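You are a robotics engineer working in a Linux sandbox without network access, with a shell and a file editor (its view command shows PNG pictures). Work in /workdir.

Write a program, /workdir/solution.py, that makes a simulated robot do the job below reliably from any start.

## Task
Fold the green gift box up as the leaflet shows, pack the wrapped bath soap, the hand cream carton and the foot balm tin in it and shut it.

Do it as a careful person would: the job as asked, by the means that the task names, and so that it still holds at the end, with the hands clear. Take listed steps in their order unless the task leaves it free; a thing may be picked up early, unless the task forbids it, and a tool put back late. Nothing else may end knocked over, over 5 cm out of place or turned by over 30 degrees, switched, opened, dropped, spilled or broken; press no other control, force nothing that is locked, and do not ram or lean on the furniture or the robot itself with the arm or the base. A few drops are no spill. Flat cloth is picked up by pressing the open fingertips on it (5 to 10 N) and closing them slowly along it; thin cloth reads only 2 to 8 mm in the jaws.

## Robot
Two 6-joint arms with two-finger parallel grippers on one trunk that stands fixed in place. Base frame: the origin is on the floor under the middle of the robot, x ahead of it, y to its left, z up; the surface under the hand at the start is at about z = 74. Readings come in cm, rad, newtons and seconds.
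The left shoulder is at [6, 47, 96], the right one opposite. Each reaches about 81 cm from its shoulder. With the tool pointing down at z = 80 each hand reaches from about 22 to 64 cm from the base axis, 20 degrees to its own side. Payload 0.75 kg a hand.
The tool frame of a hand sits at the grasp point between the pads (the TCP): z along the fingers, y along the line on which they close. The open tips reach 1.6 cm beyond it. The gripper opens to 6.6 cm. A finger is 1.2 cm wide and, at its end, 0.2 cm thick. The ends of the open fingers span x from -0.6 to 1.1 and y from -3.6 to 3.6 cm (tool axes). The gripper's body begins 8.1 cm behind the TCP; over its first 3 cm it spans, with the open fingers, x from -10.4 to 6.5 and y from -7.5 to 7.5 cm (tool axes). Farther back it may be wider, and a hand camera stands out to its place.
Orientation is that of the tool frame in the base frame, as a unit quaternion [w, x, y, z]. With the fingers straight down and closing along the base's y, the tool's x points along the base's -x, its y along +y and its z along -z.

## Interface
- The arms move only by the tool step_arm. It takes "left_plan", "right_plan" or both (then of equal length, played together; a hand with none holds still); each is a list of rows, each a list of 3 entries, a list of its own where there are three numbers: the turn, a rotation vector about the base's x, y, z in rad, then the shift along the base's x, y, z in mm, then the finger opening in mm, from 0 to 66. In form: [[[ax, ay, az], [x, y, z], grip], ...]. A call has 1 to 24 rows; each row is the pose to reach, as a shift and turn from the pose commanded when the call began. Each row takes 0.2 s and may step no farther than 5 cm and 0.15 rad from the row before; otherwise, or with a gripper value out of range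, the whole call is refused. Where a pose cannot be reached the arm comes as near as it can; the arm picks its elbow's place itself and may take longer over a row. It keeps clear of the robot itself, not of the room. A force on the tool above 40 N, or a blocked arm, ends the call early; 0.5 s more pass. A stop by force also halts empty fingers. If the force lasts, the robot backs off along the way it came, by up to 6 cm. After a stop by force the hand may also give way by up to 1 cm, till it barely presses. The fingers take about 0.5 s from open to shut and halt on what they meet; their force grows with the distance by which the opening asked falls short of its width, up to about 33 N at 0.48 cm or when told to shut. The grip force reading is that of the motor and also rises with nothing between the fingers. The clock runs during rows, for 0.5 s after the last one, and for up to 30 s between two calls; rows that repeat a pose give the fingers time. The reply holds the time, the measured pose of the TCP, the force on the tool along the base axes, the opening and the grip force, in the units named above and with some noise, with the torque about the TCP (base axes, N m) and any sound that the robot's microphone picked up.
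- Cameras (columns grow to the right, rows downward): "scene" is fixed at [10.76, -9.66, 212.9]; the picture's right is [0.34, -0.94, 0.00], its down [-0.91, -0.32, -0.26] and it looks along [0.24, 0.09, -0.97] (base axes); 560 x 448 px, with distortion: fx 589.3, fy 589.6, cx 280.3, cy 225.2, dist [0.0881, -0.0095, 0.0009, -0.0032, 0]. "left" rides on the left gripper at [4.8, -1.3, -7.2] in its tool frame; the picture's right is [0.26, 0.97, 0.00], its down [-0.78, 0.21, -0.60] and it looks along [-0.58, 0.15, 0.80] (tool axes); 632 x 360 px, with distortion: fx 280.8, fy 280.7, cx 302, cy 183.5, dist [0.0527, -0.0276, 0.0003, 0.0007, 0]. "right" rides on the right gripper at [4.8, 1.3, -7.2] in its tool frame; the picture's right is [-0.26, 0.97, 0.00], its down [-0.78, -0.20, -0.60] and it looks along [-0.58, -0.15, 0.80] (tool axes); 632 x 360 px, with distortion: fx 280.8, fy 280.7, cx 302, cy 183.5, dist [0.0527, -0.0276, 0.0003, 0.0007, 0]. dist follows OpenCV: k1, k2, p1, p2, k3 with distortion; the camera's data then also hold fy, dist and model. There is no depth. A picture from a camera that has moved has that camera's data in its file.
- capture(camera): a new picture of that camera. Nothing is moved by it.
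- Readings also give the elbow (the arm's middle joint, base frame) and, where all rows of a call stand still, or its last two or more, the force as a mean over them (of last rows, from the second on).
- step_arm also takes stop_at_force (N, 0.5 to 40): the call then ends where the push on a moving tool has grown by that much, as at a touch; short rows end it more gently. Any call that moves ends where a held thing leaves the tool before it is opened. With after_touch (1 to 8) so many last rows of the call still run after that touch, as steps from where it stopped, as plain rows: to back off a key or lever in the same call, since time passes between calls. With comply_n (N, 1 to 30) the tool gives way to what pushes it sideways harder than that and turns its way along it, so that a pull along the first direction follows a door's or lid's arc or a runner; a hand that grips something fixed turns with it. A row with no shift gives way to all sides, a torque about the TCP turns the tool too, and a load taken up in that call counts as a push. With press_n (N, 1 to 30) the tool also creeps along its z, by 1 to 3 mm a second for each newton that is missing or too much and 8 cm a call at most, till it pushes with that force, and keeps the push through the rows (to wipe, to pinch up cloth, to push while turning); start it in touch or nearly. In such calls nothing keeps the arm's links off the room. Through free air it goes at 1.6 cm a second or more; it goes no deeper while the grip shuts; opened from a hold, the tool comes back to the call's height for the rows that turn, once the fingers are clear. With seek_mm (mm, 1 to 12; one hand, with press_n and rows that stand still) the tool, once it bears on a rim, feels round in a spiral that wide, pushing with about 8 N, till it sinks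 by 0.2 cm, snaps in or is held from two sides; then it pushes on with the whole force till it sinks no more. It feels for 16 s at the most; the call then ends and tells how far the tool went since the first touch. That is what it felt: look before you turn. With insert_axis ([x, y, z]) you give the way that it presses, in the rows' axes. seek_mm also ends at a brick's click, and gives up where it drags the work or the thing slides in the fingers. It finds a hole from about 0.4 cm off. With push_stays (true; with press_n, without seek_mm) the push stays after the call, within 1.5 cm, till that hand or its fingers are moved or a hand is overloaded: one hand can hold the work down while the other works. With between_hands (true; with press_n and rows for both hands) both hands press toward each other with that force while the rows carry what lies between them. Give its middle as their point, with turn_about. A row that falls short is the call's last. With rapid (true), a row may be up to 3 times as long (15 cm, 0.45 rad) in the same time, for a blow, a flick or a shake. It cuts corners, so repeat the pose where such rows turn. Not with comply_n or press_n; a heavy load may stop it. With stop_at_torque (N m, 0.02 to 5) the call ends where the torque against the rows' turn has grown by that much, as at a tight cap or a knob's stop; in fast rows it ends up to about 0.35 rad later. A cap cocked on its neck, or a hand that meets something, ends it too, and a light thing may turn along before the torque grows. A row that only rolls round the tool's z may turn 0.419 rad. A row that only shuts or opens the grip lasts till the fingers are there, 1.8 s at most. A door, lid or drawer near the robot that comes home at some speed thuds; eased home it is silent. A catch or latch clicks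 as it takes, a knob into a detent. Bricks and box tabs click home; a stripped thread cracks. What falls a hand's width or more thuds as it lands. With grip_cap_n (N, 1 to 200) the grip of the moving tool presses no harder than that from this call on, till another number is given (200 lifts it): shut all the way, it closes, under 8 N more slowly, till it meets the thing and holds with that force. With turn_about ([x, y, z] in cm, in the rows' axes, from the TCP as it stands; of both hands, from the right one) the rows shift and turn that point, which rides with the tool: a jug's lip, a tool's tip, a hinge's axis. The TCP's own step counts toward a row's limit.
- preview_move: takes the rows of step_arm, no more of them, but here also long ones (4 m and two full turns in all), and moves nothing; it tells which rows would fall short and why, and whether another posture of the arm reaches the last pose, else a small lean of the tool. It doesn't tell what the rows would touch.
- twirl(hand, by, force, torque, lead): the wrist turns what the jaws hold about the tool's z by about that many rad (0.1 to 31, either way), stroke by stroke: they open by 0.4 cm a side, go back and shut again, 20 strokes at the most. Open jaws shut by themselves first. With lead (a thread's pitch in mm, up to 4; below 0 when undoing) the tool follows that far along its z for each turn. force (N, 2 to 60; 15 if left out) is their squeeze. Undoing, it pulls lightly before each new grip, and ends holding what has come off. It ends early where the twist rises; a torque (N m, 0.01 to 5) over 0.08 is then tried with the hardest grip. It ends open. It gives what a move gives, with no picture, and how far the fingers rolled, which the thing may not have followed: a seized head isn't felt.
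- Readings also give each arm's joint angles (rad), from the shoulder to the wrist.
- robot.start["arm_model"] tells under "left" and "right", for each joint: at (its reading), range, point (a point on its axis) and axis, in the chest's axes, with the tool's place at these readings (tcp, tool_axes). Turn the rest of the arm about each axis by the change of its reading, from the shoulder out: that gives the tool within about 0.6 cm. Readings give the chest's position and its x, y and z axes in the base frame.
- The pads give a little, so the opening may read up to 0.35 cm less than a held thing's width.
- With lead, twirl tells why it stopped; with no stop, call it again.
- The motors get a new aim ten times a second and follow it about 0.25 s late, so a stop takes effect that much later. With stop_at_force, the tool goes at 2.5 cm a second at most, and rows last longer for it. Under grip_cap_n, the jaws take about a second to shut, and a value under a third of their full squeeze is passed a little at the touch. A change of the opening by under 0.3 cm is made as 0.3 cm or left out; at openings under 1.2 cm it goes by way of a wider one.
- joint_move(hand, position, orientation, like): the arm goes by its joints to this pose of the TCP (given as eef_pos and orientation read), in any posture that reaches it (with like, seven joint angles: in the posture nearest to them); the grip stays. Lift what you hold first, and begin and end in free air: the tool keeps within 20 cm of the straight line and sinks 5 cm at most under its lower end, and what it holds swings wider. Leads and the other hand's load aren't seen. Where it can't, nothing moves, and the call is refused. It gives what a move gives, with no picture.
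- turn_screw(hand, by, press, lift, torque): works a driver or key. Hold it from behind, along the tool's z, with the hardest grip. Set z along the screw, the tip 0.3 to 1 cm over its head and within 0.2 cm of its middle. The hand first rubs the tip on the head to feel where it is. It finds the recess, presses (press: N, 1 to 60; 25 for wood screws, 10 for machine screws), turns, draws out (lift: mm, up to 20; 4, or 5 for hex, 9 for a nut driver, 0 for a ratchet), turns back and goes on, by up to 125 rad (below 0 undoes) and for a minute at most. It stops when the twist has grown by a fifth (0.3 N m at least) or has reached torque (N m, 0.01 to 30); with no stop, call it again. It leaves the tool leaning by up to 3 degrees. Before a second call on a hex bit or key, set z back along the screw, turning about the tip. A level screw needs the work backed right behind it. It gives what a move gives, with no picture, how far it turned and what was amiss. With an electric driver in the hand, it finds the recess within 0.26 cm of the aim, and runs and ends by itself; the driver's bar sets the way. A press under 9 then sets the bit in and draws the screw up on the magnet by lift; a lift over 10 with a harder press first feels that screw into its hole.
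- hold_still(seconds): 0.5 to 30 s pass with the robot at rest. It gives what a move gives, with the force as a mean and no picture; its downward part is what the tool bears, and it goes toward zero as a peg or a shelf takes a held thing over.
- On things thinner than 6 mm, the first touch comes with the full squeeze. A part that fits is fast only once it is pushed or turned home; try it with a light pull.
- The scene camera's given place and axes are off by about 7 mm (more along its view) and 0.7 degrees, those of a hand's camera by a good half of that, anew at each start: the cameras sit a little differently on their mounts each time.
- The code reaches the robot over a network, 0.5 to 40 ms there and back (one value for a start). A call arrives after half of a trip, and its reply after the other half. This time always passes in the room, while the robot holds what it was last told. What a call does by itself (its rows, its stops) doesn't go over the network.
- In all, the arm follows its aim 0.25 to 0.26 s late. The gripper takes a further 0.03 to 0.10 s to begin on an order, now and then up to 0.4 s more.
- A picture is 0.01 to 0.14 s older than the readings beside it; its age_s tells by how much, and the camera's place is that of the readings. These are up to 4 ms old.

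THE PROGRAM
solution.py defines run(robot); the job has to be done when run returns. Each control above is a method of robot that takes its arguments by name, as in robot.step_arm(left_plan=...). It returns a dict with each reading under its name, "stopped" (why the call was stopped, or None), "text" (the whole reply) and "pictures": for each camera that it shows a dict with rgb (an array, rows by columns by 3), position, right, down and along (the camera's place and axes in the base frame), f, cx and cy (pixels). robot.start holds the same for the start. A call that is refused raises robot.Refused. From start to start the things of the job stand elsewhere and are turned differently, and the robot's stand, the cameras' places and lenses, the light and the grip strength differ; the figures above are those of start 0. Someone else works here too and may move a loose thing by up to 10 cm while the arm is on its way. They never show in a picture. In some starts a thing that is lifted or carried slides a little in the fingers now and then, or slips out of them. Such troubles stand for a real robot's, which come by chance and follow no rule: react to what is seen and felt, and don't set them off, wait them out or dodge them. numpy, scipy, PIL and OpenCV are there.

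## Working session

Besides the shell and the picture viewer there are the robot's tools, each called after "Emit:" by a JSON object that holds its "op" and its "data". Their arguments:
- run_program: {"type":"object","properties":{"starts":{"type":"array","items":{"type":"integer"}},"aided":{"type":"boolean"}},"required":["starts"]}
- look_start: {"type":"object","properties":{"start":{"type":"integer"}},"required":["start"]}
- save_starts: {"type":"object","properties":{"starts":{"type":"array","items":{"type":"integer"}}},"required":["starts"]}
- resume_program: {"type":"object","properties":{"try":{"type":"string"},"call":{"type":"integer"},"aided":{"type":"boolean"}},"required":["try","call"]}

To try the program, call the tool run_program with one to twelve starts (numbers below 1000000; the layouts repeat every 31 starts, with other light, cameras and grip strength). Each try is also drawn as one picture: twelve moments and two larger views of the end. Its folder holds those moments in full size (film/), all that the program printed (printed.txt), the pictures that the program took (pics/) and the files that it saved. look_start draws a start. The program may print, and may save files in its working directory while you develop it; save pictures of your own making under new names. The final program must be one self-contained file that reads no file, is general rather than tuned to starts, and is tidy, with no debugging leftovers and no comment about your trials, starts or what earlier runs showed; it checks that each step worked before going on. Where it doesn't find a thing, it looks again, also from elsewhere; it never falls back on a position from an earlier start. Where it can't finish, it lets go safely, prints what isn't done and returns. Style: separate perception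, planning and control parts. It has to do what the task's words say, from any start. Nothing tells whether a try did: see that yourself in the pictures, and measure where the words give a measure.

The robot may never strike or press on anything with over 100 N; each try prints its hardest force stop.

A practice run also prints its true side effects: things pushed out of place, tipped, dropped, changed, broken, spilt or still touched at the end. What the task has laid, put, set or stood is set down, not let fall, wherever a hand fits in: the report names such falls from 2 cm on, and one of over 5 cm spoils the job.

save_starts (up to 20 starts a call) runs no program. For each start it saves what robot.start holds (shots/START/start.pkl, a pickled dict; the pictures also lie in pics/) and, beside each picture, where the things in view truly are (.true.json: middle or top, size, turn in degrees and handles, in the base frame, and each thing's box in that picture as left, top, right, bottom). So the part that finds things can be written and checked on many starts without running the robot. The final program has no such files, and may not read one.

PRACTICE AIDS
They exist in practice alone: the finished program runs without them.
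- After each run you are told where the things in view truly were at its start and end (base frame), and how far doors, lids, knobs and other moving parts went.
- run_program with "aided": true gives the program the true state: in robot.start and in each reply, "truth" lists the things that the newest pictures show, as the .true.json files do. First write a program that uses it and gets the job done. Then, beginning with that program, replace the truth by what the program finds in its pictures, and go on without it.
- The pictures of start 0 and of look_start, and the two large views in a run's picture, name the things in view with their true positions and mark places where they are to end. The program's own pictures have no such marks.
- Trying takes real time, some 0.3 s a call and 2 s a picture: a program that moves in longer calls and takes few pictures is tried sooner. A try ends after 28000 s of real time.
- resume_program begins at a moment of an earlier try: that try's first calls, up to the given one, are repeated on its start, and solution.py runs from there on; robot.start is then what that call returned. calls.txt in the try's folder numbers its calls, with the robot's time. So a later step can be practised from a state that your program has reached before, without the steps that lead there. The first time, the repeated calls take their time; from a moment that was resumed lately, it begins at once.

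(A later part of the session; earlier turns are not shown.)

```bash
cd /workdir; cat src/d_plan.py
```

```text
# ---------------------------------------------------------------- planning

class Way(namedtuple('Way', 'p R gap force point', defaults=(None, None, None, None, ZERO))):
    """A waypoint: `point` (tool axes) is at p, the tool is turned to R and pushes with `force`.

    What is None stays as it was.
    """

    def tcp(self):
        return self.p - self.R @ self.point

    def shifted(self, by):
        return self._replace(p=self.p + by)


class Leg:
    """The way from one waypoint to the next: straight for its point, or straight in the joints."""

    def __init__(self, hand, start, way, by_joints):
        self.hand, self.start, self.by_joints = hand, start, by_joints
        self.origin = start.p + start.R @ way.point
        self.end = Way(*(old if new is None else new for old, new in zip(start._replace(p=self.origin), way[:4])),
                       way.point)
        self.twist = to_rotvec(self.end.R @ start.R.T)
        self.joints = [inverse(hand, w.tcp(), w.R) for w in (start, self.end)]

    def at(self, share):
        if self.by_joints:
            p, R = forward(self.hand, self.joints[0] * (1 - share) + self.joints[1] * share)
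        else:
            R = from_rotvec(self.twist * share) @ self.start.R
            p = self.origin * (1 - share) + self.end.p * share - R @ self.end.point
        return Way(p, R, self.end.gap, self.start.force * (1 - share) + self.end.force * share)

    def rows(self, speed, turn_rate, force_rate):
        ways = [self.at(share) for share in np.linspace(0, 1, 7 if self.by_joints else 2)]
        most = max(max(norm(b.p - a.p) / speed, norm(to_rotvec(b.R @ a.R.T)) / turn_rate,
                       norm(b.force - a.force) / force_rate) for a, b in zip(ways, ways[1:]))
        return max(1, int(np.ceil(most * (len(ways) - 1) - 1e-6)))


def stacked(ways):
    """The places and axes of the tool at some waypoints, and their widest opening."""
    return np.array([w.tcp() for w in ways]), np.array([w.R for w in ways]), max(w.gap for w in ways)


def placed(points, poses):
    """Points near the origin, turned and shifted by each of the poses."""
    shifts = np.pad(poses[:, None, :2], ((0, 0), (0, 0), (0, 1)))
    return points @ np.swapaxes(turn(UP, poses[:, 2]), 1, 2) + shifts


def apart(balls, others):
    """The gap between two sets of balls."""
    (a, a_radii), (b, b_radii) = balls, others
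    return (norm(a[..., None, :] - b.reshape(-1, 3)) - a_radii[:, None] - np.resize(b_radii, b.size // 3)).min((-1, -2))


def clear_of(balls, cloud):
    return (cKDTree(cloud).query(balls[0])[0] - balls[1]).min(-1)


class Plan:
    """One style of doing a piece of work on the box: the hand and its key waypoints."""
    STYLES = ()

    def __init__(self, box, *style):
        self.box, self.style, self.liking = box, style, 0.
        self.hand, self.keys = self.lay_out(*style)

    @classmethod
    def options(cls, box, *given):
        return [cls(box, *given, *style) for style in itertools.product(*cls.STYLES)]

    def again(self, box):
        return type(self)(box, *self.style)

    def balls(self):
        return arm_balls(self.hand, *stacked(self.keys))

    def spares_box(self):
        """Whether the hand's body keeps off the table and the box."""
        middles, radii = self.balls()
        body = (middles[:, 6:], radii[6:])
        return clear_of(body, self.box.cloud()).min() > 0.3 and (body[0][..., 2] - body[1]).min() > TABLE + 0.5


class Bend(Plan):
    """Bends a panel up: the inner finger pins the card by the crease, the outer one lifts the edge."""
    STYLES = (HANDS, (1, -1), (0, -3, 3))
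    TILT = 48

    def lay_out(self, name, hand, sign, along):
        panel = PANELS[name]
        self.name, self.sign, self.out = name, sign, self.box.R @ panel.outward
        self.width = ((panel.outline - panel.crease) @ panel.outward).max()
        along *= 0.5 if 'wing' in name else 1
        self.crease = self.box.to_base(panel.crease + along * np.cross(UP, panel.outward) + CARD * UP)
        self.liking = -0.1 * abs(along)
        near, far = self.crease - 0.8 * self.out, self.crease - 3.6 * self.out
        return hand, [self.way(near + 8 * UP, 0, 66), self.way(near, -2, 66),
                      self.way(near, self.TILT, 58), self.way(far, self.TILT, 12)]

    def way(self, tip, tilt, gap, force=None, opening=None):
        """The inner fingertip at `tip`, with the fingers truly `opening` apart."""
        return Way(tip, tool_axes(lean(self.out, tilt), self.sign * self.out), gap, force,
                   fingertip(-self.sign, gap if opening is None else opening))


class Ear(Plan):
    """Swings an ear round its upright hinge, held by its top edge."""
    STYLES = ((1, -1),)
    PEAK = 162

    def lay_out(self, name, sign):
        self.name, self.sign, self.corner = name, sign, np.sign(PANELS[name].crease)
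        ways = [self.way(angle, 30) for angle in (0, 55, 110, self.PEAK + 5)]
        return 'right' if 'front' in name else 'left', [ways[0].shifted(6 * UP), *ways, ways[2].shifted(6 * UP)]

    def way(self, angle, gap):
        along = self.box.R @ (self.corner * (-sin(angle), cos(angle), 0))
        across = self.box.R @ (self.corner * (cos(max(angle, 0)), sin(max(angle, 0)), 0))
        hinge = self.box.to_base(self.corner * (9.65, 8.32, 0) + 3.7 * UP)
        return Way(hinge + 3.9 * along, tool_axes(-UP, self.sign * across), gap, None, TIPS)


class Pin(Plan):
    """Holds the box down with shut fingers on a level face of it."""
    STYLES = ((30, 20), (0, -25, 25), (90, 270, 0, 180))

    def lay_out(self, hand, spot, tilt, heading, roll):
        towards = self.box.R @ turn(UP, heading) @ Y * MIRROR[hand]
        R = tool_axes(lean(towards, tilt), np.cross(UP, towards)) @ turn(UP, roll)
        self.way = Way(self.box.at(*spot), R, 0, None, TIPS)
        self.liking = -0.1 * spot[2] - 0.004 * abs(heading) - 0.1 * (roll % 180 == 0)
        return hand, [self.way.shifted(9 * UP), self.way.shifted(4 * UP), self.way]

    def spares_box(self):
        cloud = self.box.cloud()
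        standing = np.vstack([cloud[cloud[:, 2] > self.way.p[2] + 1.2], ZERO])
        return super().spares_box() and clear_of(self.balls(), standing).min() > 0.4


class Front(Plan):
    """Rolls the front wall, its top and the inner wall over the ears, with the right hand."""
    STYLES = ((1, -1),)

    def lay_out(self, sign):
        self.sign, self.back = sign, self.box.R[:, 1]
        return 'right', [self.way(-20.6, 8, 20, 66), self.way(-20.6, 0, 20, 66), self.way(-21, 0.2, 42, 45),
                         self.way(-12, 3.6, -12, 0), self.way(-21, 9, 40, 48, x=3), self.way(-18.5, 2, 56, 48, x=3),
                         self.way(-9.1, 4.2, 52, 52, x=3), self.way(-8.9, 2.2, -12, 12, x=3)]

    def way(self, y, z, tilt, gap, push=None, x=0, opening=None):
        """The outer fingertip at y, z in the box's axes; `push` is (backward, downward)."""
        return Way(self.box.at(x, y, z), tool_axes(lean(self.back, tilt), self.sign * self.back), gap,
                   None if push is None else push[0] * self.back - push[1] * UP,
                   fingertip(-self.sign, gap if opening is None else opening))


class Seat(Plan):
    """Presses on the wall top with the left hand, so that the tabs go into their slots."""
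    STYLES = ((-7.5, -6), (60, 30, 0), (40, 50), (0, 180, 45, 135, 225, 315, 90, 270))

    def lay_out(self, x, heading, tilt, roll):
        towards = self.box.R @ turn(UP, heading) @ -Y
        R = tool_axes(lean(towards, tilt), np.cross(UP, towards)) @ turn(UP, roll)
        lowest = TIPS - np.array([0.47, 0.3, 0]) * np.clip(4 * R[2], -1, 1)
        self.way = Way(self.box.at(x, -8.05, 5.8), R, 4, None, lowest)
        return 'left', [self.way.shifted(4 * UP - 3 * towards), self.way]


class LidLift(Plan):
    """Lifts the lid by its flap with the left hand, pulling it straight so that the back wall's crease bends."""
    STYLES = ((1, -1), (-45, -30))
    TOP = 62

    def lay_out(self, sign, steepest):
        self.sign, self.steepest, self.flap = sign, steepest, max(self.box.angles['lid flap'], 60)
        self.rest = max(self.box.angles['back wall'] + 0.75 * self.box.angles['lid'], 0)
        self.liking = -0.05 * (steepest + 45)
        return 'left', [self.way(0, 30).shifted(6 * UP)] + [self.way(a, 30) for a in (0, self.TOP / 2, self.TOP)]

    def way(self, angle, gap, pull=0.):
        box = self.box.folded({'back wall': angle, 'lid': min(0.3 * angle, 8), 'lid flap': self.flap})
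        back = box.R[:, 1]
        R = tool_axes(lean(-back, max(90 - self.flap - angle, self.steepest)), self.sign * back)
        return Way(box.on('lid flap', (0, 32.3, 0)), R, gap, box.frames['lid'][0] @ (0, pull, 0.3 * pull), TIPS)


class LidPush(Plan):
    """Pushes the lid from behind with the left hand."""
    STYLES = ((1, -1),)

    def lay_out(self, sign):
        self.sign, self.back = sign, self.box.R[:, 1]
        under = self.way(9, 12, 13, 2.6, 55)
        return 'left', [under.shifted(13 * self.back + 12 * UP), under.shifted(6.5 * self.back + 3.5 * UP), under,
                        self.way(96, 15, 4.3, 0.2, 52), self.straddle(54), self.straddle(85)]

    def axes(self, tilt):
        return tool_axes(lean(-self.back, tilt), self.sign * self.back)

    def way(self, wall, lid, up, behind, tilt):
        """The shut fingers `up` cm from the lid's crease and `behind` its outside."""
        box = self.box.folded({'back wall': wall, 'lid': lid})
        return Way(box.on('lid', (0, 13.96 + up, -behind)) + 0.2 * UP, self.axes(tilt), 0, None, TIPS)

    def straddle(self, lid, push=0.):
        """One finger on the lid and the other behind the back wall."""
        tip = self.way(90, lid, 4.3, CARD / 2, 0).p
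        tilt = np.clip(34 + (70 - lid) * 0.55, 22, 50)
        gap = min((8.85 - self.box.to_local(tip)[1]) / cos(tilt) * 10, 66)
        return Way(tip, self.axes(tilt), gap, -push * UP, fingertip(-self.sign, gap))


class Tuck(Plan):
    """Steadies the front wall, then guides the lid's flap in, with the right hand's shut fingers."""
    STYLES = ((1, -1),)

    def lay_out(self, sign):
        self.back = self.box.R[:, 1]
        self.R = tool_axes(lean(self.back, 45), sign * self.back)
        return 'right', [self.way(-10, 12), self.way(-8.6, 5.7), self.way(-12, 7), self.way(-5.5, 5.7)]

    def way(self, y, z):
        return Way(self.box.at(0, y, z), self.R, 0, None, TIPS)

    def on_flap(self, wall, lid, flap, before=0., push=0.):
        box = self.box.folded({'back wall': wall, 'lid': lid, 'lid flap': flap})
        return Way(box.on('lid flap', (0, 33, -CARD / 2 - before)), self.R, 0, push * self.back, TIPS)


class Carry(Plan):
    """Takes the box by a side that stands."""
    STYLES = (HANDS, (1, -1), (0, -4, 4), (0, -20, 20))

    def lay_out(self, name, hand, sign, along, slant):
        panel, R = PANELS[name], self.box.frames[name][0]
        fingers = R @ (Y * sin(slant) - panel.outward * cos(slant))
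        self.way = Way(self.box.on(name, panel.crease + 3.6 * panel.outward + along * Y),
                       tool_axes(fingers, sign * R[:, 2]), 30, None, TIPS)
        self.liking = -0.01 * abs(slant) - 0.03 * abs(along)
        return hand, [self.way.shifted(7 * UP), self.way]


class Drag(Plan):
    """Slides the flat blank with both fingertips on its floor."""
    STYLES = (HANDS, (1, -1), range(0, 360, 45), (0, 20, 35))

    def lay_out(self, hand, sign, heading, tilt):
        towards = self.box.R @ turn(UP, heading) @ X
        R = tool_axes(lean(towards, tilt), sign * np.cross(UP, towards))
        self.way, self.liking = Way(self.box.at(0, 0, CARD), R, 66, None, TIPS), -0.01 * tilt
        return hand, [self.way.shifted(8 * UP), self.way]


class Transfer:
    """Takes a good across its width and sets it down as `target`, `level` cm above the table."""

    def __init__(self, good, target, level, hand, sign, slant):
        self.good, self.target, self.level, self.hand, self.style = good, target, level, hand, (hand, sign, slant)
        self.pick, self.place = (
            Way(g.at(0.6 * sin(slant), 0, z + 0.6 + 0.3 * abs(sin(slant))),
                tool_axes(lean(g.R[:, 0], slant), sign * g.R[:, 1]), min(10 * good.width + spare, 66), None, TIPS)
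            for g, z, spare in ((good, 0, 20), (target, level, 10)))
        self.lookout = self.pick.shifted(9 * UP + 2.5 * self.pick.R[:, 0] * FLAT)._replace(gap=66)
        self.load = (good.ring(GOOD_HEIGHT / 2, 0.8) - self.pick.tcp()) @ self.pick.R

    def again(self, good, target):
        """The same style for slightly different poses."""
        def like(new, old):
            return new.moved((*new.pose[:2], old.pose[2] + wrap(new.pose[2] - old.pose[2], 180)))

        good = good.moved((*good.pose[:2], self.good.pose[2])) if good.name == 'tin' else like(good, self.good)
        return Transfer(good, like(target, self.target), self.level, *self.style)


GRID = np.stack(np.meshgrid(np.arange(26, 58, 1.5), np.arange(-16, 32, 2.)), -1).reshape(-1, 2)
PACKING = {'carton': (-3.6, 0), 'tin': (2.4, 4.7), 'soap': (2.4, -2.6)}
PARKING = {hand: Way(np.array([33., -42 * MIRROR[hand], 101]), DOWN, 66) for hand in HANDS}


class Room:
    """What is known to stand on the table, and the choices that follow from it."""
    ENOUGH, PLENTY = 0.8, 2.5

    def __init__(self):
        self.table = self.leaflet = self.box = None
        self.goods, self.offsets = {}, dict.fromkeys(HANDS, np.zeros(6))

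    def ease(self, hand, p, R, gap):
        """How many cm poses keep from the joints' ends, the robot's stand and the leaflet."""
        q = inverse(hand, p, R) - self.offsets[hand] + SAG
        joints = 25 * np.minimum(q - JOINT_LOW, JOINT_HIGH - q).min(-1)
        stretch = (UPPER_ARM + FOREARM) * (np.cos(0.075) - np.cos((q[..., 2] - ELBOW_OFFSET) / 2))
        middles, radii = arm_balls(hand, p, R, gap)
        free = np.minimum(np.maximum(middles[..., 0] - STAND_FRONT, middles[..., 2] - STAND_TOP),
                          self.leaflet.distance(middles)) - radii
        return np.min([joints, 1.5 * stretch, free.min(-1)], axis=0)

    def rate(self, plan, poses=None):
        """A plan's least ease; with poses, that of a plan made at the origin, at each of them."""
        p, R, gap = stacked(plan.keys)
        tips = np.array([key.p for key in plan.keys])
        if poses is not None:
            p, R, tips = placed(p, poses), turn(UP, poses[:, 2])[:, None] @ R, placed(tips, poses)
        support = np.where(tips[..., 2] < TABLE + 1, self.table.inside(tips) + 0.5, np.inf)
        unbroken = np.abs(np.diff(inverse(plan.hand, p, R), axis=-2)).max((-1, -2)) < 3
        return np.where(unbroken, np.minimum(self.ease(plan.hand, p, R, gap), support).min(-1), -9)

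    def best(self, plans, beside=None):
        """The easiest plan, if any will do; `beside` is a plan of the other hand to keep off."""
        def score(plan):
            room = min(self.rate(plan), self.PLENTY)
            if beside and room > 0:
                room = min(room, apart(plan.balls(), beside.balls()).min() - 2)
            return room + plan.liking if room > 0 else -np.inf

        plan = max(plans, key=score, default=None)
        return plan if plan and score(plan) > -np.inf else None

    def rate_work(self, work, poses):
        """For each pose of the box, the ease of a piece of work: a list of plans' kinds."""
        rating = np.full(len(poses), self.PLENTY)
        for kind, *given in work:
            best = np.full(len(poses), -9.)
            for plan in kind.options(Box(), *given):
                unsure = (best < rating) & (rating > -1)
                if unsure.any():
                    best[unsure] = np.maximum(best[unsure], self.rate(plan, poses[unsure]))
            rating = np.minimum(rating, best)
        return rating

    def footing(self, poses):
        """How well the box would lie on the table, and clear of the leaflet and the stand."""
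        cloud = placed(Box(angles=self.box.angles).cloud()[::2], poses)
        middle = placed(np.array([(x, y, TABLE) for x in (-6, 6) for y in (-8, 22)]), poses)
        return np.min([self.leaflet.distance(cloud).min(1), cloud[..., 0].min(1) - STAND_FRONT,
                       self.table.inside(middle).min(1)], axis=0)

    def stations(self, works, may_turn):
        """Poses of the box for the first work and as many of the next as can be, the best first."""
        yaws = np.arange(-60., 61, 10) if may_turn else self.box.pose[2:]
        poses = np.array([(*spot, yaw) for spot in GRID for yaw in yaws])
        rating = np.minimum(self.footing(poses), self.PLENTY)
        poses, rating, worth = poses[rating > 0.5], rating[rating > 0.5], np.zeros((rating > 0.5).sum())
        good = np.ones(len(poses), bool)
        for i, work in enumerate(works):
            better = np.minimum(rating[good], self.rate_work(work, poses[good]))
            keep = better > (self.ENOUGH + 0.7 if i else min(self.ENOUGH + 0.7, better.max(initial=0) - 0.3))
            good[good] = keep
            rating[good], worth[good] = better[keep], i + 1
            if not good.any():
                break
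        change = norm(poses[:, :2] - self.box.pose[:2]) + 0.2 * np.abs(poses[:, 2] - self.box.pose[2])
        score = 0.6 * worth + rating - 0.025 * change
        return [poses[i] for i in np.argsort(-score) if worth[i] and rating[i] > 0][:60]

    def haul(self, target):
        """A hold on the box and the poses, on the way to `target`, through which it can take it."""
        poses, box = np.linspace(self.box.pose, target, 13), Box(angles=self.box.angles)
        footing = self.footing(poses)
        if footing.min() < min(footing[0] - 0.3, 0.5):
            return None, poses[:1]
        sides = [side for side in ('left side', 'right side') if box.angles[side] > 70]
        plans = [plan for side in sides for plan in Carry.options(box, side)] or Drag.options(box)
        best = (0, None, 1)
        for plan in plans:
            ease = np.minimum.accumulate(np.minimum(self.rate(plan, poses), self.PLENTY))
            count = (ease > 0.3).sum()
            score = count + ease[count - 1] + plan.liking
            if count > 3 and score > best[0] and plan.spares_box():
                best = (score, plan.again(self.box), count)
        return best[1], poses[:best[2]]

    def first_haul(self, targets):
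        """The haul to the best target that one hold reaches, or else as far as one gets."""
        hauls = []
        for rank, target in enumerate(targets):
            plan, poses = self.haul(target)
            if plan and np.allclose(poses[-1], target) and (rank < 20 or not hauls):
                return plan, poses
            hauls += [(plan, poses)] if plan else []
        if not hauls:
            raise Trouble('the box cannot be brought within reach')
        return hauls[0]

    def cloud(self, without=None):
        return np.vstack([self.box.cloud()] + [good.cloud() for name, good in self.goods.items() if name != without])

    def transfer(self, good, targets, level):
        """The best way to bring a good to one of the targets, or None."""
        def turned(thing):
            turns = range(0, 360, 15) if thing.name == 'tin' else (0, 180)
            return [thing.moved(thing.pose + (0, 0, by)) for by in turns]

        cloud, best = self.cloud(good.name), (-np.inf, None)

        def room(hand, *ways):
            p, R, gap = stacked(ways)
            ease = self.ease(hand, p, R, gap).min()
            if ease < 0.2:
                return -np.inf
            middles, radii = arm_balls(hand, p[0], R[0], ways[0].gap)
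            free = min(clear_of((middles, radii), cloud) + 0.6, (middles[6:, 2] - radii[6:]).min() - TABLE - 0.5)
            return min(ease, self.PLENTY) + 2 * min(free, 1) if free > 0 else -np.inf

        for hand, slant in itertools.product(HANDS, (0, 12, 24, 34, 44)):
            for sign in (1, -1):
                picks = [(room(hand, t.pick, t.lookout), t.good)
                         for t in (Transfer(g, g, level, hand, sign, slant) for g in turned(good))]
                first, held = max(picks, key=lambda pair: pair[0])
                for target in targets if first > -np.inf else ():
                    plan = Transfer(held, target, level, hand, sign, slant)
                    score = min(first, room(hand, plan.place, plan.place.shifted(9 * UP))) - 0.03 * slant
                    best = max(best, (score - 0.5 * (hand == 'left'), plan), key=lambda pair: pair[0])
        return best[1]

    def free_spots(self, good, keep_off):
        """Places for a good to wait at, clear of some balls; the handiest first."""
        spots = np.array([(x, y, TABLE + 1) for x in range(28, 64, 2) for y in range(-48, -6, 2)])
        taken = np.vstack([self.cloud(good.name)] + [middles.reshape(-1, 3) for middles, _ in keep_off])
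        radii = np.concatenate([np.zeros(len(self.cloud(good.name)))]
                               + [np.resize(r, middles.size // 3) for middles, r in keep_off])
        low = taken[:, 2] - radii < TABLE + 4
        free = np.min([(norm((spots[:, None] - taken[low])[..., :2]) - radii[low]).min(1) - 8,
                       self.table.inside(spots) - 7, self.leaflet.distance(spots) - 12], axis=0)
        score = np.minimum(free, 1) - 0.03 * np.abs(spots[:, 1] + 38) - 0.02 * np.abs(spots[:, 0] - 42)
        return spots[np.argsort(-score)[:4], :2]

    def route(self, hand, start, end, other, load=None):
        """Waypoints, joined in the joints, that keep clear of all that is known, and by how much.

        `other` are the other arm's balls and `load` the points of a held good in tool axes.
        """
        cloud, gap = self.cloud(), max(start.gap, end.gap)

        def clearance(ways):
            p, R, _ = stacked(ways)
            middles, radii = arm_balls(hand, p, R, gap)
            free = [self.ease(hand, p, R, gap) + 1, clear_of((middles, radii), cloud),
                    apart((middles, radii), other) - 1.5, (middles[..., 2] - radii).min(-1) - TABLE]
            if load is not None:
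                free.append(clear_of((p[:, None] + load @ np.swapaxes(R, 1, 2), GOOD_HEIGHT / 2), cloud))
            return np.min(free, axis=0)

        def raised(way, z, pulled=0.):
            inward = (np.array([33., way.tcp()[1], 0]) - way.tcp()) * FLAT * pulled
            return Way(way.tcp() + UP * max(z - way.tcp()[2], 0) + inward, way.R, gap)

        wanted = np.minimum(clearance([start, end._replace(gap=gap)]) - 0.4, 1.5)
        best = (-np.inf, None)
        for z, pulled in ((0, 0), (86, 0), (91, 0), (97, 0), (91, 0.6), (97, 1), (104, 0.6)):
            vias = [raised(start, z, pulled), raised(end, z, pulled)] if z else []
            ways = [start, *vias, raised(end, 0)]
            samples = [Leg(hand, a, b._replace(force=ZERO), True).at(share)
                       for a, b in zip([start] + [w._replace(force=ZERO) for w in ways[1:]], ways[1:])
                       for share in np.linspace(0, 1, 12)]
            near = [norm(stacked(samples)[0] - way.tcp()) for way in (start, end)]
            needed = np.min([want + 0.15 * np.maximum(d - 2, 0) for want, d in zip(wanted, near)], axis=0)
            spare = (clearance(samples) - np.minimum(needed, 1.5)).min()
            best = max(best, (spare, vias + [end]), key=lambda pair: pair[0])
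            if spare >= 0:
                break
        return best[1], best[0]


def lookouts(room, hand, target):
    """Poses from which a hand's camera sees a point, with its joints at varied angles."""
    m, towards = MIRROR[hand], (target - SHOULDER[hand]) * FLAT
    heading, ways = np.degrees(np.arctan2(towards[1], towards[0])), []
    for yaw, roll, pitch, height in ((0, 0, 10, 30), (50, -25, 0, 25), (-50, 25, 0, 25), (-80 * m, -20 * m, -10, 23),
                                     (20 * m, 20 * m, -20, 28), (-30 * m, 0, -30, 23)):
        R = turn(UP, heading) @ turn(Y, pitch) @ turn(X, roll) @ turn(UP, yaw) @ DOWN
        sight = R @ unit([-0.33, 0, 0.94])
        ideal = target + sight * height / sight[2] - R @ MOUNTS[hand][0]
        spots = ideal + np.array(list(itertools.product(range(-24, 25, 3), range(-24, 25, 3), (0, 4))))
        ease = room.ease(hand, spots, np.broadcast_to(R, (len(spots), 3, 3)), 66)
        ways.append(Way(spots[np.argmax(10 * np.minimum(ease, 4) - norm(spots - ideal))], R, 66))
    return ways
```

```bash
cd /workdir; cat src/e_control.py src/f_skills.py
```

```text
# ---------------------------------------------------------------- control

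FRICTION = np.radians([0.2, 0.72, 0.35, 0.05, 0.1, 0.15])
STIFFNESS = np.array([90, 286, 215, 60, 90, 15.])


class Arm:
    """One arm: its readings, its known errors and what it was last told.

    `goal` is where the tool is meant to be and how hard it pushes there.  `command` is the
    pose that the robot is asked for to that end, with sag, friction and push allowed for.
    """

    def __init__(self, hand, reading):
        self.hand = hand
        self.offsets, self.trim, self.lag, self.heading = np.zeros((4, 6))
        self.read(reading)
        self.goal = Way(*self.pose(), 66, ZERO)
        position, axes = camera_pose(reading['pictures'][hand])
        self.from_camera = (self.goal.p - position) @ axes, axes.T @ self.goal.R
        self.command = forward(hand, self.q + SAG)

    def read(self, reading):
        R = Rotation.from_quat(np.roll(reading[f'{self.hand}_orientation'], -1)).as_matrix()
        self.q = inverse(self.hand, np.array(reading[f'{self.hand}_eef_pos']), R)
        self.gap, self.squeeze = 10 * reading[f'{self.hand}_finger_gap'], reading[f'{self.hand}_grasp_force']

    def read_picture(self, picture):
        position, axes = camera_pose(picture)
        self.q = inverse(self.hand, position + axes @ self.from_camera[0], axes @ self.from_camera[1])

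    def pose(self):
        return forward(self.hand, self.q + self.offsets + self.trim)

    def at(self, point):
        p, R = self.pose()
        return p + R @ point

    def balls(self):
        return arm_balls(self.hand, *self.pose(), self.gap)

    def correct(self, offsets, trim):
        """Take on new errors without moving."""
        q = inverse(self.hand, self.goal.p, self.goal.R) + offsets + trim - self.offsets - self.trim
        self.goal = Way(*forward(self.hand, q), self.goal.gap, self.goal.force)
        self.offsets, self.trim = offsets, trim

    def trim_by(self, error):
        """Allow for a small shift and turn of the tool that its camera has shown."""
        J, scale = jacobian(self.hand, self.q) / doubt(0.05, 0.1)[:, None], np.radians(1.5)
        trim = np.linalg.solve(J.T @ J + np.eye(6) / scale ** 2, J.T @ (error / doubt(0.05, 0.1)))
        self.correct(self.offsets, self.trim + trim)

    def wound(self, way):
        """The joint angles for a waypoint, and how far the push winds the soft joints up."""
        q = inverse(self.hand, way.p, way.R)
        if not way.force.any():
            return q, np.zeros(6)
        return q, way.force @ jacobian(self.hand, q, TIPS)[:3] / 100 / STIFFNESS

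    def commands(self, rows):
        before, poses = sum(self.wound(self.goal)), []
        for row in rows:
            q, wind = self.wound(row)
            if norm(forward(self.hand, q)[0] - row.p) > 0.5 or np.abs(q + wind - before).max() > 1:
                raise Setback(f'the {self.hand} hand cannot reach {row.p.round(1)}')
            moving = np.clip(self.heading + (q + wind - before) / 0.002, -1, 1)
            self.heading = np.where(np.abs(wind) > 0.7 * FRICTION, np.sign(wind), moving)
            before = q + wind
            poses.append(forward(self.hand, before - self.offsets - self.trim + SAG + self.lag
                                 + FRICTION * self.heading))
        return poses


class Hands:
    """Drives both arms along waypoints."""

    def __init__(self, robot):
        self.robot, self.heard = robot, ''
        self.arms = {hand: Arm(hand, robot.start) for hand in HANDS}

    def __getitem__(self, hand):
        return self.arms[hand]

    def call(self, tool, **arguments):
        try:
            reply = getattr(self.robot, tool)(**arguments)
        except self.robot.Refused as refusal:
            raise Setback(f'{tool} was refused: {refusal}') from refusal
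        for arm in self.arms.values():
            arm.read(reply)
        self.heard += ' '.join(re.findall('heard:.*', reply['text']))
        return reply

    def capture(self, camera):
        picture = self.robot.capture(camera=camera)['pictures'][camera]
        if camera in HANDS:
            self[camera].read_picture(picture)
        return picture

    def wait(self, seconds):
        self.call('hold_still', seconds=seconds)

    def follow(self, plans, speed=3., turn_rate=0.12, force_rate=5., hold=1, by_joints=False, **options):
        """Play a list of waypoints for each hand in `plans`, at so many cm, rad and N a row."""
        rows, last = {hand: [] for hand in plans}, {hand: self[hand].goal for hand in plans}
        for ways in zip(*plans.values()):
            legs = {hand: Leg(hand, last[hand], way, by_joints) for hand, way in zip(plans, ways)}
            count = max(leg.rows(speed, turn_rate, force_rate) for leg in legs.values())
            for hand, leg in legs.items():
                rows[hand] += [leg.at((i + 1) / count) for i in range(count)]
                last[hand] = rows[hand][-1]
        queue = {}
        for hand in plans:
            rows[hand] += [last[hand]] * hold
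            if by_joints:
                self[hand].lag = np.zeros(6)
            queue[hand] = list(zip(rows[hand], self[hand].commands(rows[hand])))
        self.play(queue, options)

    def play(self, queue, options):
        """Send rows until all are done.  A card that slips from the fingers only interrupts them."""
        slips = 0
        while any(queue.values()):
            self.shorten_steps(queue)
            plans = {f'{hand}_plan': [[to_rotvec(R @ self[hand].command[1].T).tolist(),
                                       (10 * (p - self[hand].command[0])).tolist(),
                                       float(np.clip(row.gap, 0, 66))] for row, (p, R) in rows[:24]]
                     for hand, rows in queue.items()}
            reply = self.call('step_arm', **plans, **options)
            stopped = reply['stopped'] or 'out of reach' in reply['text']
            slipped = stopped and 'held thing left' in reply['text'] and slips < 6
            in_row = re.search(r'in row (\d+)', reply['text'])
            done = int(in_row.group(1)) - 1 if stopped and in_row else 24
            for hand, rows in queue.items():
                if done:
                    self[hand].goal, self[hand].command = rows[:done][-1]
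                del rows[:done]
            if stopped:
                slips, left = slips + 1, max(map(len, queue.values()))
                for hand in HANDS if reply['stopped'] else list(queue):
                    arm = self[hand]
                    if not slipped:
                        arm.goal, arm.lag = Way(*arm.pose(), arm.goal.gap, ZERO), np.zeros(6)
                    elif hand not in queue and arm.goal.force.any():
                        queue[hand] = [(arm.goal, arm.command)] * left
                    arm.command = forward(hand, arm.q + SAG)
                if not slipped:
                    raise Setback(f'a move was stopped: {reply["stopped"] or "out of reach"}')

    def shorten_steps(self, queue):
        """Halve steps that are longer than a row may be."""
        i = 0
        while i < max(map(len, queue.values())):
            steps = {hand: (rows[i - 1][1] if i else self[hand].command, rows[i][1]) for hand, rows in queue.items()}
            if all(norm(b[0] - a[0]) < 4.9 and norm(to_rotvec(b[1] @ a[1].T)) < 0.147 for a, b in steps.values()):
                i += 1
                continue
            for hand, (a, b) in steps.items():
                halfway = ((a[0] + b[0]) / 2, from_rotvec(to_rotvec(b[1] @ a[1].T) / 2) @ a[1])
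                queue[hand].insert(i, (queue[hand][i][0], halfway))

    def go(self, hand, *ways, **options):
        self.follow({hand: ways}, **options)

    def take_bearings(self, hand):
        """In free air, see that the arm is about at its goal; if not, reckon its command anew."""
        arm = self[hand]
        if norm(arm.pose()[0] - arm.goal.p) > 1.2:
            arm.command = forward(hand, arm.q + SAG + arm.lag + FRICTION * arm.heading)
            self.go(hand, Way())

    def settle(self, hand):
        """In free air, take out what the arm falls short of its goal."""
        arm = self[hand]
        for _ in range(3):
            if norm(arm.pose()[0] - arm.goal.p) < 0.12:
                return
            short = inverse(hand, arm.goal.p, arm.goal.R) - arm.offsets - arm.trim - arm.q
            arm.lag = np.clip(arm.lag + short, -0.03, 0.03)
            arm.heading = np.where(np.abs(short) > 0.0015, np.sign(short), arm.heading)
            self.go(hand, Way())

    def touch(self, hand, way, **options):
        """Come down lightly on what is expected at a waypoint; returns where it was met."""
        self.go(hand, way.shifted(1.2 * UP), **options)
        self.settle(hand)
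        self.go(hand, way, way._replace(force=-6 * UP), speed=0.6)
        return self[hand].at(way.point)

    def lift_off(self, hand, by, gap=None):
        """Stop pushing and draw back."""
        self.go(hand, Way(gap=gap, force=ZERO), Way(self[hand].pose()[0] + by), force_rate=8, hold=0)


# ---------------------------------------------------------------- skills

class Worker:
    """Looking, getting about, and moving the box and the goods."""

    def __init__(self, robot):
        self.hands, self.eyes, self.room = Hands(robot), Eyes(robot.start['pictures']), Room()
        self.held, self.cramped = None, False

    @property
    def box(self):
        return self.room.box

    def view(self, camera, picture=None):
        picture = picture or self.hands.capture(camera)
        if camera == 'scene':
            view = self.eyes.scene_view(picture)
        else:
            arm = self.hands[camera]
            arm.correct(arm.offsets, np.zeros(6))
            view = self.eyes.hand_view(camera, picture, arm.q + arm.offsets, arm.gap)
        if self.room.leaflet:
            view.hide(self.room.leaflet)
        return view

    def look(self, *hands, hinges=None, drift=0.8):
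        """Find the box and some of its hinges anew; returns how far it was from where it was thought."""
        views, before = [self.view(camera) for camera in ('scene', *hands)], self.box
        box, wrong = track_box(views, before, hinges or {}, drift)
        if wrong > 0.05:
            found = search_box(views[:1], box, before.pose[2] + np.arange(-45, 46, 5))
            start = found if track_box(views, found, hinges or {}, 2)[1] < wrong else before
            box, wrong = track_box(views, start, hinges or {}, 2 if start is found else drift)
        if wrong > 0.25:
            raise Setback('the box does not look as it should')
        self.room.box = box
        for hand, view in zip(hands, views[1:]):
            self.hands[hand].trim_by(view.error)
        return norm(box.at(0, 10) - before.at(0, 10)) + 0.15 * abs(box.pose[2] - before.pose[2])

    def spot_goods(self, views, names):
        """Note where these goods are seen; returns the names of those that are not."""
        def allowed(point):
            return self.room.table.inside(point) > -6 and self.room.leaflet.distance(point) > 0

        missing = []
        for name in names:
            good = next(filter(None, (find_good(view, name, allowed) for view in views)), None)
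            if good:
                self.room.goods[name] = good
            else:
                missing.append(name)
        return missing

    def seek_goods(self, names):
        """Look for goods with the scene camera, and if need be from several places with the hands."""
        missing = self.spot_goods([self.view('scene')], names)
        for hand, x, y in (('right', 38, -28), ('right', 26, -24), ('right', 52, -24), ('right', 40, -6),
                           ('right', 36, -44), ('left', 36, 6), ('left', 36, 26)):
            if not missing:
                return
            self.travel(hand, lookouts(self.room, hand, np.array([x, y, TABLE]))[0])
            missing = self.spot_goods([self.view(hand), self.view('scene')], missing)
        if missing:
            raise Trouble(f'the {missing[0]} is nowhere to be seen')

    def travel(self, hand, way, load=None, hold=1):
        """Go through free air to a waypoint, sending the other hand off if it is in the way."""
        other = self.hands[OTHER[hand]]
        route, spare = self.room.route(hand, self.hands[hand].goal, way, other.balls(), load)
        if spare < -0.5 and not other.goal.force.any() and way is not PARKING[hand] and not self.parked(other.hand):
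            self.park(other.hand)
            route, spare = self.room.route(hand, self.hands[hand].goal, way, other.balls(), load)
        if spare < -2.5:
            raise Setback(f'the {hand} hand has no clear way')
        self.hands.go(hand, *route, speed=4.5, turn_rate=0.135, by_joints=True, hold=hold)
        self.hands.take_bearings(hand)

    def parked(self, hand):
        return norm(self.hands[hand].goal.p - PARKING[hand].p) < 4

    def unpin(self, hand):
        if self.hands[hand].goal.force.any():
            self.hands.lift_off(hand, 9 * UP)

    def park(self, *hands):
        for hand in hands:
            self.unpin(hand)
            if not self.parked(hand):
                self.travel(hand, PARKING[hand])

    def choose(self, plans, beside=None):
        plan = self.room.best(plans, beside)
        if plan is None:
            raise Cramped('no hand can get at the box there')
        return plan

    def approach(self, plan, hover, hinges=None):
        """Go to `hover(plan)` and look, till the box is where the plan has it; returns the plan as it then is."""
        for _ in range(3):
            self.travel(plan.hand, hover(plan))
            moved = self.look(plan.hand, hinges=hinges)
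            plan = plan.again(self.box)
            if moved < 2:
                return plan
            if self.room.rate(plan) < 0:
                break
        raise Setback('the box has been moved')

    def pin(self, plan, spots):
        """Have the other hand hold the box down, clear of a plan's hand."""
        hand = OTHER[plan.hand]
        arm = self.hands[hand]
        if arm.goal.force.any() and apart(plan.balls(), arm.balls()).min() > 3:
            return
        self.unpin(hand)
        pins = [pin for spot in spots for pin in Pin.options(self.box, hand, spot)]
        pin = self.choose([pin for pin in pins if self.room.rate(pin) > 0 and pin.spares_box()], plan)
        pin = self.approach(pin, lambda pin: pin.keys[0])
        tip = self.hands.touch(hand, pin.way)
        if abs(tip[2] - pin.way.p[2]) > 0.8:
            raise Setback('the finger did not come down on the box')
        self.hands.go(hand, Way(tip, force=-22 * UP, point=TIPS))

    def make_ready(self, works):
        """Bring the box to where the first of the works can be done, and the goods out of its way."""
        room = self.room
        for _ in range(6):
            ease = room.rate_work(works[0], self.box.pose[None])[0]
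            if ease > room.ENOUGH and not self.cramped:
                break
            targets = room.stations(works, max(self.box.angles['left side'], self.box.angles['right side']) > 70)
            if self.cramped:
                self.cramped, targets = False, [t for t in targets if norm(t - self.box.pose) > 4]
            elif targets and ease > max(0, room.rate_work(works[0], targets[0][None])[0] - 0.5):
                break
            if not targets:
                break
            self.park(*HANDS)
            self.move_box(*room.first_haul(targets))
        plans = [self.choose(kind.options(self.box, *given)) for kind, *given in works[0]]
        self.clear_goods([plan.balls() for plan in plans])

    def move_box(self, plan, poses):
        hand, sweep = plan.hand, [self.box.moved(pose) for pose in poses[::2]]
        self.clear_goods([(box.cloud()[None, ::2], 1.) for box in sweep] + [plan.again(box).balls() for box in sweep])
        plan = self.approach(plan, lambda plan: plan.keys[0])
        poses = np.linspace(self.box.pose, poses[-1], 7)
        if isinstance(plan, Drag):
            tip = self.hands.touch(hand, plan.way)
            shift = np.r_[poses[-1, :2] - poses[0, :2], 0]
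            self.hands.go(hand, Way(tip, force=-10 * UP, point=TIPS),
                          Way(tip + shift, force=4 * unit(shift) - 10 * UP, point=TIPS), speed=1.2)
            self.hands.lift_off(hand, 8 * UP)
        else:
            self.pinch(hand, plan.way)
            ways = [plan.again(self.box.moved(pose)).way._replace(gap=0) for pose in poses]
            self.hands.go(hand, *[way.shifted(0.3 * UP) for way in ways], ways[-1], speed=1.5, turn_rate=0.06)
            self.hands.go(hand, Way(gap=30), ways[-1].shifted(8 * UP)._replace(gap=30))
        self.room.box = self.box.moved(poses[-1])
        self.look(hand, drift=2)

    def pinch(self, hand, way, force=200):
        """Come down over an edge of card and shut the fingers on it."""
        self.hands.go(hand, way.shifted(-3.5 * way.R[:, 2]), way, speed=2)
        self.hands.settle(hand)
        self.hands.go(hand, Way(gap=0), hold=2 if force > 30 else 5, grip_cap_n=force)
        if not 1.2 < self.hands[hand].gap < 6:
            raise Setback('the fingers did not take the card')

    def clear_goods(self, keep_off):
        """Put aside the goods that lie too near some sets of balls."""
        for name, good in list(self.room.goods.items()):
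            within = (np.abs(self.box.to_local(good.origin)[:2]) < 8).all()
            if not within and min(clear_of(balls, good.cloud()).min() for balls in keep_off) < 2:
                self.park('left')
                spots = self.room.free_spots(good, keep_off)
                self.move_good(name, lambda: [Good(name, *spot, yaw) for spot in spots for yaw in range(0, 360, 45)])

    def move_good(self, name, targets, into_box=False):
        """Bring a good to one of `targets()` and see that it is there."""
        for _ in range(6):
            plan = self.take(name, targets, CARD * into_box)
            if plan and self.put(plan, targets if into_box else None):
                return
        raise Trouble(f'the {name} could not be moved')

    def take(self, name, targets, level):
        """Pick a good up; returns the plan for the rest, or None if that is to be tried again."""
        if name not in self.room.goods:
            self.seek_goods([name])
        good = self.room.goods[name]
        plan = self.room.transfer(good, targets(), level)
        if plan is None:
            if level and self.room.transfer(good, [good], 0):
                spots = self.room.free_spots(good, [])
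                self.move_good(name, lambda: [Good(name, *spot, yaw) for spot in spots for yaw in range(0, 360, 45)])
            else:
                self.pull_nearer(good)
            return None
        hand, arm = plan.hand, self.hands[plan.hand]
        self.travel(hand, plan.lookout)
        del self.room.goods[name]
        if self.spot_goods([self.view(hand)], [name]):
            return None
        seen = plan.again(self.room.goods[name], plan.target)
        if norm(seen.good.origin - good.origin) > 2.5 or abs(seen.good.pose[2] - plan.good.pose[2]) > 15:
            return None
        plan = seen
        self.hands.go(hand, plan.pick.shifted(3 * UP))
        self.hands.settle(hand)
        self.hands.go(hand, plan.pick, speed=1)
        if arm.at(TIPS)[2] < plan.pick.p[2] + 0.8:
            self.hands.go(hand, Way(gap=10 * good.width - 14), hold=5, grip_cap_n=15)
        if not self.grips(hand):
            self.hands.go(hand, plan.pick, plan.lookout)
            return None
        self.held = plan
        del self.room.goods[name]
        self.hands.go(hand, plan.pick.shifted(8.5 * UP)._replace(gap=None), hold=0)
        return plan

    def grips(self, hand):
        arm = self.hands[hand]
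        return arm.squeeze > 4 and arm.gap > arm.goal.gap + 2

    def put(self, plan, targets):
        """Set the held good down; returns whether it is then seen in its place."""
        hand, name = plan.hand, plan.good.name
        gap = self.hands[hand].goal.gap
        if self.grips(hand):
            self.travel(hand, plan.place.shifted(8.5 * UP)._replace(gap=gap), plan.load)
        if targets and self.grips(hand):
            self.look(hand)
            plan = plan.again(plan.good, targets()[0])
            self.hands.go(hand, plan.place.shifted(7 * UP)._replace(gap=gap), plan.place.shifted(3 * UP)._replace(gap=gap))
        if not self.grips(hand):
            self.held = None
            self.hands.go(hand, Way(self.hands[hand].goal.p + 3 * UP, gap=plan.place.gap))
            return False
        self.hands.settle(hand)
        self.set_down(hand, plan.place)
        self.hands.go(hand, plan.place.shifted(7 * UP),
                      plan.place.shifted(9 * UP + 2.5 * plan.place.R[:, 0] * FLAT)._replace(gap=66))
        if self.spot_goods([self.view(hand), self.view('scene')], [name]):
            return False
        return norm(self.room.goods[name].origin - plan.target.origin) < (1.5 if targets else 3)

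    def set_down(self, hand, way):
        shut = way._replace(gap=None)
        self.hands.go(hand, shut.shifted(1.2 * UP), speed=1.5, hold=0)
        self.hands.go(hand, shut, shut._replace(force=-4 * UP), speed=0.5)
        self.hands.go(hand, Way(self.hands[hand].pose()[0], gap=way.gap, force=ZERO), hold=2)
        self.held = None

    def pull_nearer(self, good):
        """Slide a good that no hand can take towards the right shoulder, with a finger on its top."""
        raise Trouble(f'the {good.name} is out of reach')

    def recover(self):
        """After a setback: put down what is held, let go and draw both hands back."""
        if self.held:
            hand, arm = self.held.hand, self.hands[self.held.hand]
            if self.grips(hand):
                self.travel(hand, self.held.pick.shifted(8.5 * UP)._replace(gap=arm.goal.gap), self.held.load)
                self.set_down(hand, self.held.pick)
            self.held = None
        for hand in HANDS:
            arm = self.hands[hand]
            if not self.parked(hand):
                self.hands.go(hand, Way(arm.pose()[0], gap=min(arm.gap + 20, 66), force=ZERO), grip_cap_n=200)
                back = arm.goal.shifted(3 * UP - 5 * arm.goal.R[:, 2])
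                if self.room.ease(hand, back.p, back.R, back.gap) > -1:
                    self.hands.go(hand, back, speed=2, hold=0)
        self.park(*HANDS)
```

```bash
cd /workdir; sed -n 240,280p dev/skills.py; cat dev/v2.py; ls runs | tail -12; tail -40 runs/077_start26/printed.txt | cut -c1-220
```

```text
                if best is None or sc>best[0]: best=(sc,p,R,(x,az,L,roll,apart(S,A)))
        _,p,R,info=best; print(info)
        unpin(a,o); a.go(o,a.goal[o][0]+7*s.u,hold=0); a.go(o,p+3*UP+12*s.u,R,pt=C,joint=True); a.go(o,p+1*UP,pt=C); a.settle(o)
        for N in(8,16,26):
            a.go(o,p,pt=C,F=-N*UP,v=0.6,hold=2,tag='top'); print(B.L(a.at(o,C))); s.st('top')
class Lid:
    def __init__(s,a,B): s.a,s.B,s.h=a,B,'left'; s.u=B.D(0,1)
    def st(s,tag,cam='scene'):
        a=s.a; a.cap(cam,tag); b=true_box(a.truth); T=a.truth; C=tip(0,0)
        print('   ',a.n,tag,[round(T[k]['now'],1) for k in('back wall','lid','lid flap','left lid wing','right lid wing')],(b.L(b.on('lid flap',0,34.87)))[1:].round(1),*[(b.L(a.at(h,C))[1:].round(1).tolist(),a.force(h).round().tolist()) for h in H],b.c[:2],round(np.degrees(b.a),1),T['green gift box']['tilt']); return b
    def pt(s,bw,lid,k,n=0,x=0):
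        b=Box(s.B.c,s.B.a,{'back wall':bw,'lid':lid}); return b.on('lid',x,13.96+k,-n)+zb(s.a,s.h)*UP
    def R(s,l,sg): return frame(lean(-s.u,l),sg*s.u)
    def lift(s,top=66):
        a,h,B,C=s.a,s.h,s.B,tip(0,0); fl=B.ang['lid flap']
        def pose(t):
            b=Box(B.c,B.a,{'back wall':t*0.85,'lid':t*0.2,'lid flap':fl}); return b.on('lid flap',0,30.28+3.0)+zb(a,h)*UP,s.R(max(90-fl-t*1.05,-35),sg)
        _,sg=aim(h,B.P(0,30,3),-UP,s.u); p,R=pose(0)
        a.go(h,p+5*UP,R,30,pt=C,joint=True); a.go(h,p,pt=C,v=1.5); a.settle(h); a.go(h,g=0,hold=5,grip_cap_n=11)
        a.path({h:[(*pose(t),0,None,C) for t in np.linspace(0,top,14)]},hold=1); wait(a,1.5); s.st('lifted')
        a.path({h:[(*pose(t),0,None,C) for t in np.linspace(top,top*0.45,8)]+[(None,None,35)]},hold=1); a.go(h,a.goal[h][0]-4*a.goal[h][1][:,2],grip_cap_n=200); return s.st('rest')
    def behind(s,b,k=13):
        a,h,C=s.a,s.h,tip(0,0); s.B=b; bw,li=b.ang['back wall'],b.ang['lid']; p=s.pt(bw,li,k,2.6 if bw<40 else 1.5)
        R,s.sg=aim(h,p,lean(-s.u,55),s.u); q=p-R[:,2]*6+s.u*1.5
        a.go(h,s.pt(bw,li,16.3)+9*UP+7*s.u,R,0,pt=C,joint=True); a.go(h,q,pt=C); a.go(h,p,pt=C,v=1.5); s.st('behind')
    def swing(s,K,tag,k=13,n=8):
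        a,h,C=s.a,s.h,tip(0,0); K=np.array(K,float)
        for k0,k1 in zip(K,K[1:]):
            a.path({h:[(s.pt(bw,li,kk,nn),s.R(l,s.sg),0,None,C) for bw,li,kk,nn,l in np.linspace(k0,k1,n+1)[1:]]},hold=1); b=s.st(tag)
        return b
def _corner(s,lid,F=0,k=4.3,bw=90):
    """front finger on the lid, rear finger behind the back wall"""
    b=Box(s.B.c,s.B.a,{'back wall':bw,'lid':lid}); p=b.on('lid',0,13.96+k,-0.14)+zb(s.a,s.h)*UP; l=np.clip(34+(70-lid)*0.55,22,50)
    g=min((8.85-s.B.L(p)[1])/np.cos(np.radians(l))*10,66); return (p,s.R(l,s.sg),g,-F*UP,tip(-s.sg,g))
Lid.corner=_corner
def _flap(s,lid,fl,r=3.0,n=0,F=0,bw=89):
    b=Box(s.B.c,s.B.a,{'back wall':bw,'lid':lid,'lid flap':fl}); return (b.on('lid flap',0,30.28+r,-0.14-n)+0.1*UP,None,0,F*s.u,tip(0,0))
Lid.flap=_flap
import sys,pickle,glob,cv2,numpy as np; sys.path.insert(0,'/workdir/dev')
from view import montage,bright
def load(run):
    r=str(run).split('_'); d=[x for x in sorted(glob.glob(f'/workdir/runs/{int(r[0]):03d}_*')) if len(r)<2 or x.endswith('start'+r[1])][0]
    L=pickle.load(open(d+'/log2.pkl','rb'))
    for e in L: e['pic']['rgb']=cv2.imdecode(e['pic']['rgb'],1)
    return L
if __name__=='__main__':
    L=load(sys.argv[1]); sel=eval(sys.argv[2]); cols=int(sys.argv[3]) if len(sys.argv)>3 else 3; sc=float(sys.argv[4]) if len(sys.argv)>4 else 0.7
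    ims=[]
    for e in L:
        if e['n'] not in sel: continue
        im=e['pic']['rgb'][:,:,::-1]
        if e['cam']!='scene': im=im[::-1,::-1]
        else: im=im[60:420]
        im=bright(im.copy()); cv2.putText(im,f"#{e['n']} {e['cam']} {e['tag']}",(4,18),0,0.6,(0,255,255),2); ims.append(im)
    montage(ims,cols,sc)
067_start26
068_start26
069_start26
070_start26
071_start26
072_start26
073_start26
074_start26
075_start26
076_start26
077_start26
078_start26
  #730 shut r [ 36.7   6.5 -11.5] e[ 0.1  1.  -5.5] l=65/4 lf=53/72 trim[ 0.2  0.9 -0.1]0.6 w0.199
Trying again: the flap did not go in.
  plan Tuck (1,) 5.2 
  #739 approach r [37.   5.2 -7.9] e[ 0.4 -0.3 -1.9] bw=19/15 l=-5/4 trim[-0.  -0.1  0.1]0.5 w0.005
  plan LidPush (1,) 13.7 
      #744 L2000 r +[ 0.02 -8.61  5.89] -[ 0.02 -8.61  5.89] g0/0/20 F[ 2  4 13] T[36.6   5.5  -6.09] bw=15 l=4 lf=76
    !746 ['stopped in row 11 (left hand): the arm was blocked (hand on something outside); the commanded pose is now the ']
Trying again: a move was stopped: stopped in row 11 (left hand): the arm was blocked (hand on something outside); the commanded pose is now the measured one.
  plan Tuck (1,) 7.1 
  #755 approach r [37.8  3.4 -9.6] e[ 0.6 -0.7 -0.1] bw=-0/8 l=31/10 trim[ 0.1 -0.7  0. ]0.5 w0.011
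  #758 approach r [ 37.9   3.4 -10.3] e[ 0.7 -0.7 -0.8] bw=-3/8 l=29/10 trim[-0.2 -0.6  0.2]0.4 w0.013
  plan LidPush (1,) 13.9 
      #765 L2000 r +[ 0.34 -8.43  6.03] -[ 0.34 -8.43  6.03] g0/0/18 F[ 0  3 16] T[37.2   4.1  -9.52] bw=8 l=10 lf=76
    !767 ['stopped in row 12 (left hand): the arm was blocked; the commanded pose is now the measured one']
Trying again: a move was stopped: stopped in row 12 (left hand): the arm was blocked; the commanded pose is now the measured one.
    bearings left [-1.  -0.6  0.7]
  plan Tuck (1,) 6.8 
  #777 approach r [ 38.2   1.7 -13.8] e[ 0.5 -0.9 -1.8] bw=-4/4 l=15/9 trim[-0.2 -0.4 -0.2]0.9 w0.017
  #780 approach r [ 38.2   1.8 -13.9] e[ 0.5 -0.8 -1.9] bw=2/4 l=7/9 trim[-0.1 -0.3 -0. ]1.1 w0.022
  plan LidPush (1,) 12.5 
      #787 L2000 r +[-0.09 -8.33  5.69] -[-0.09 -8.33  5.69] g0/0/20 F[ 1 -2 16] T[ 37.7    2.6  -12.01] bw=4 l=9 lf=76
      #790 L2004 l +[0.11 5.26 8.  ] -[0.11 5.26 8.  ] g0/0/20 F[-4  2  2] T[ 38.3    1.9  -15.93] bw=2 l=9 lf=59
      #792 L2005 l +[-0.37  9.28  3.43] -[-0.37  5.59  6.59] g49/49/0 F[1 0 1] T[ 38.3    1.9  -15.94] bw=2 l=9 lf=59
      #794 L2006 r +[  0.08 -11.37   7.57] -[  0.08 -11.37   7.57] g0/0/20 F[ 2  3 -2] T[ 38.4    1.9  -15.96] bw=2 l=9 lf=59
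  #796 shut r [ 38.6   2.6 -19.1] e[ 0.2  0.7 -3.1] l=65/9 lf=62/59 trim[-0.   0.7 -0.2]0.5 w0.188
      #798 L2011 r +[-0.09 -8.65 11.71] -[-0.09 -8.65 11.71] g0/0/19 F[-3 -3  1] T[ 38.4    1.9  -15.96] bw=2 l=9 lf=59
      #801 L2013 r +[-0.63 -5.76  9.78] -[-0.63 -5.76  9.78] g0/0/20 F[-3 -3  2] T[ 38.4    1.9  -15.96] bw=2 l=9 lf=59
      #803 L2016 r +[-0.68 -5.56  7.82] -[-0.68 -5.56  7.82] g0/0/20 F[1 1 3] T[ 38.4    1.9  -15.96] bw=2 l=9 lf=59
      #805 L2018 l +[-1.12  9.66  1.8 ] -[-1.07  5.05  4.09] g52/50/0 F[-4  4  3] T[ 38.4    1.9  -15.96] bw=2 l=9 lf=59
      #807 L2019 r +[  0.02 -11.11   7.16] -[  0.02 -11.11   7.16] g0/0/20 F[ 2  3 -2] T[ 38.4    1.9  -15.96] bw=2 l=9 lf=59
  #809 shut r [ 38.6   2.9 -19.9] e[ 0.2  1.  -4. ] l=66/9 lf=53/59 trim[ 0.1  0.9 -0.1]0.6 w0.188
Trying again: the flap did not go in.
  plan Tuck (1,) 3.4 
  #818 approach r [ 38.8   1.7 -17.6] e[ 0.4 -0.2 -1.6] bw=13/2 l=-5/9 trim[ 0.  -0.1  0.1]0.5 w0.002
  plan LidPush (1,) 9.9 
      #825 L2000 r +[ 0.15 -8.38  5.9 ] -[ 0.15 -8.38  5.9 ] g0/0/20 F[ 0 -1 18] T[ 38.4    2.   -16.05] bw=3 l=9 lf=76
    !827 ['stopped in row 11 (left hand): the arm was blocked; the commanded pose is now the measured one']
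FAILED Setback('a move was stopped: stopped in row 11 (left hand): the arm was blocked; the commanded pose is now the measured one')
travel err [0.4 0.7 1.4] [-0.2 -0.  -0.1]
#827 [419s] bw=10 fw=89 iw=95 lbe=88 lfe=90 llw=91 ls=89 l=23 lf=96 rbe=88 rfe=90 rlw=92 rs=89 wt=84
```

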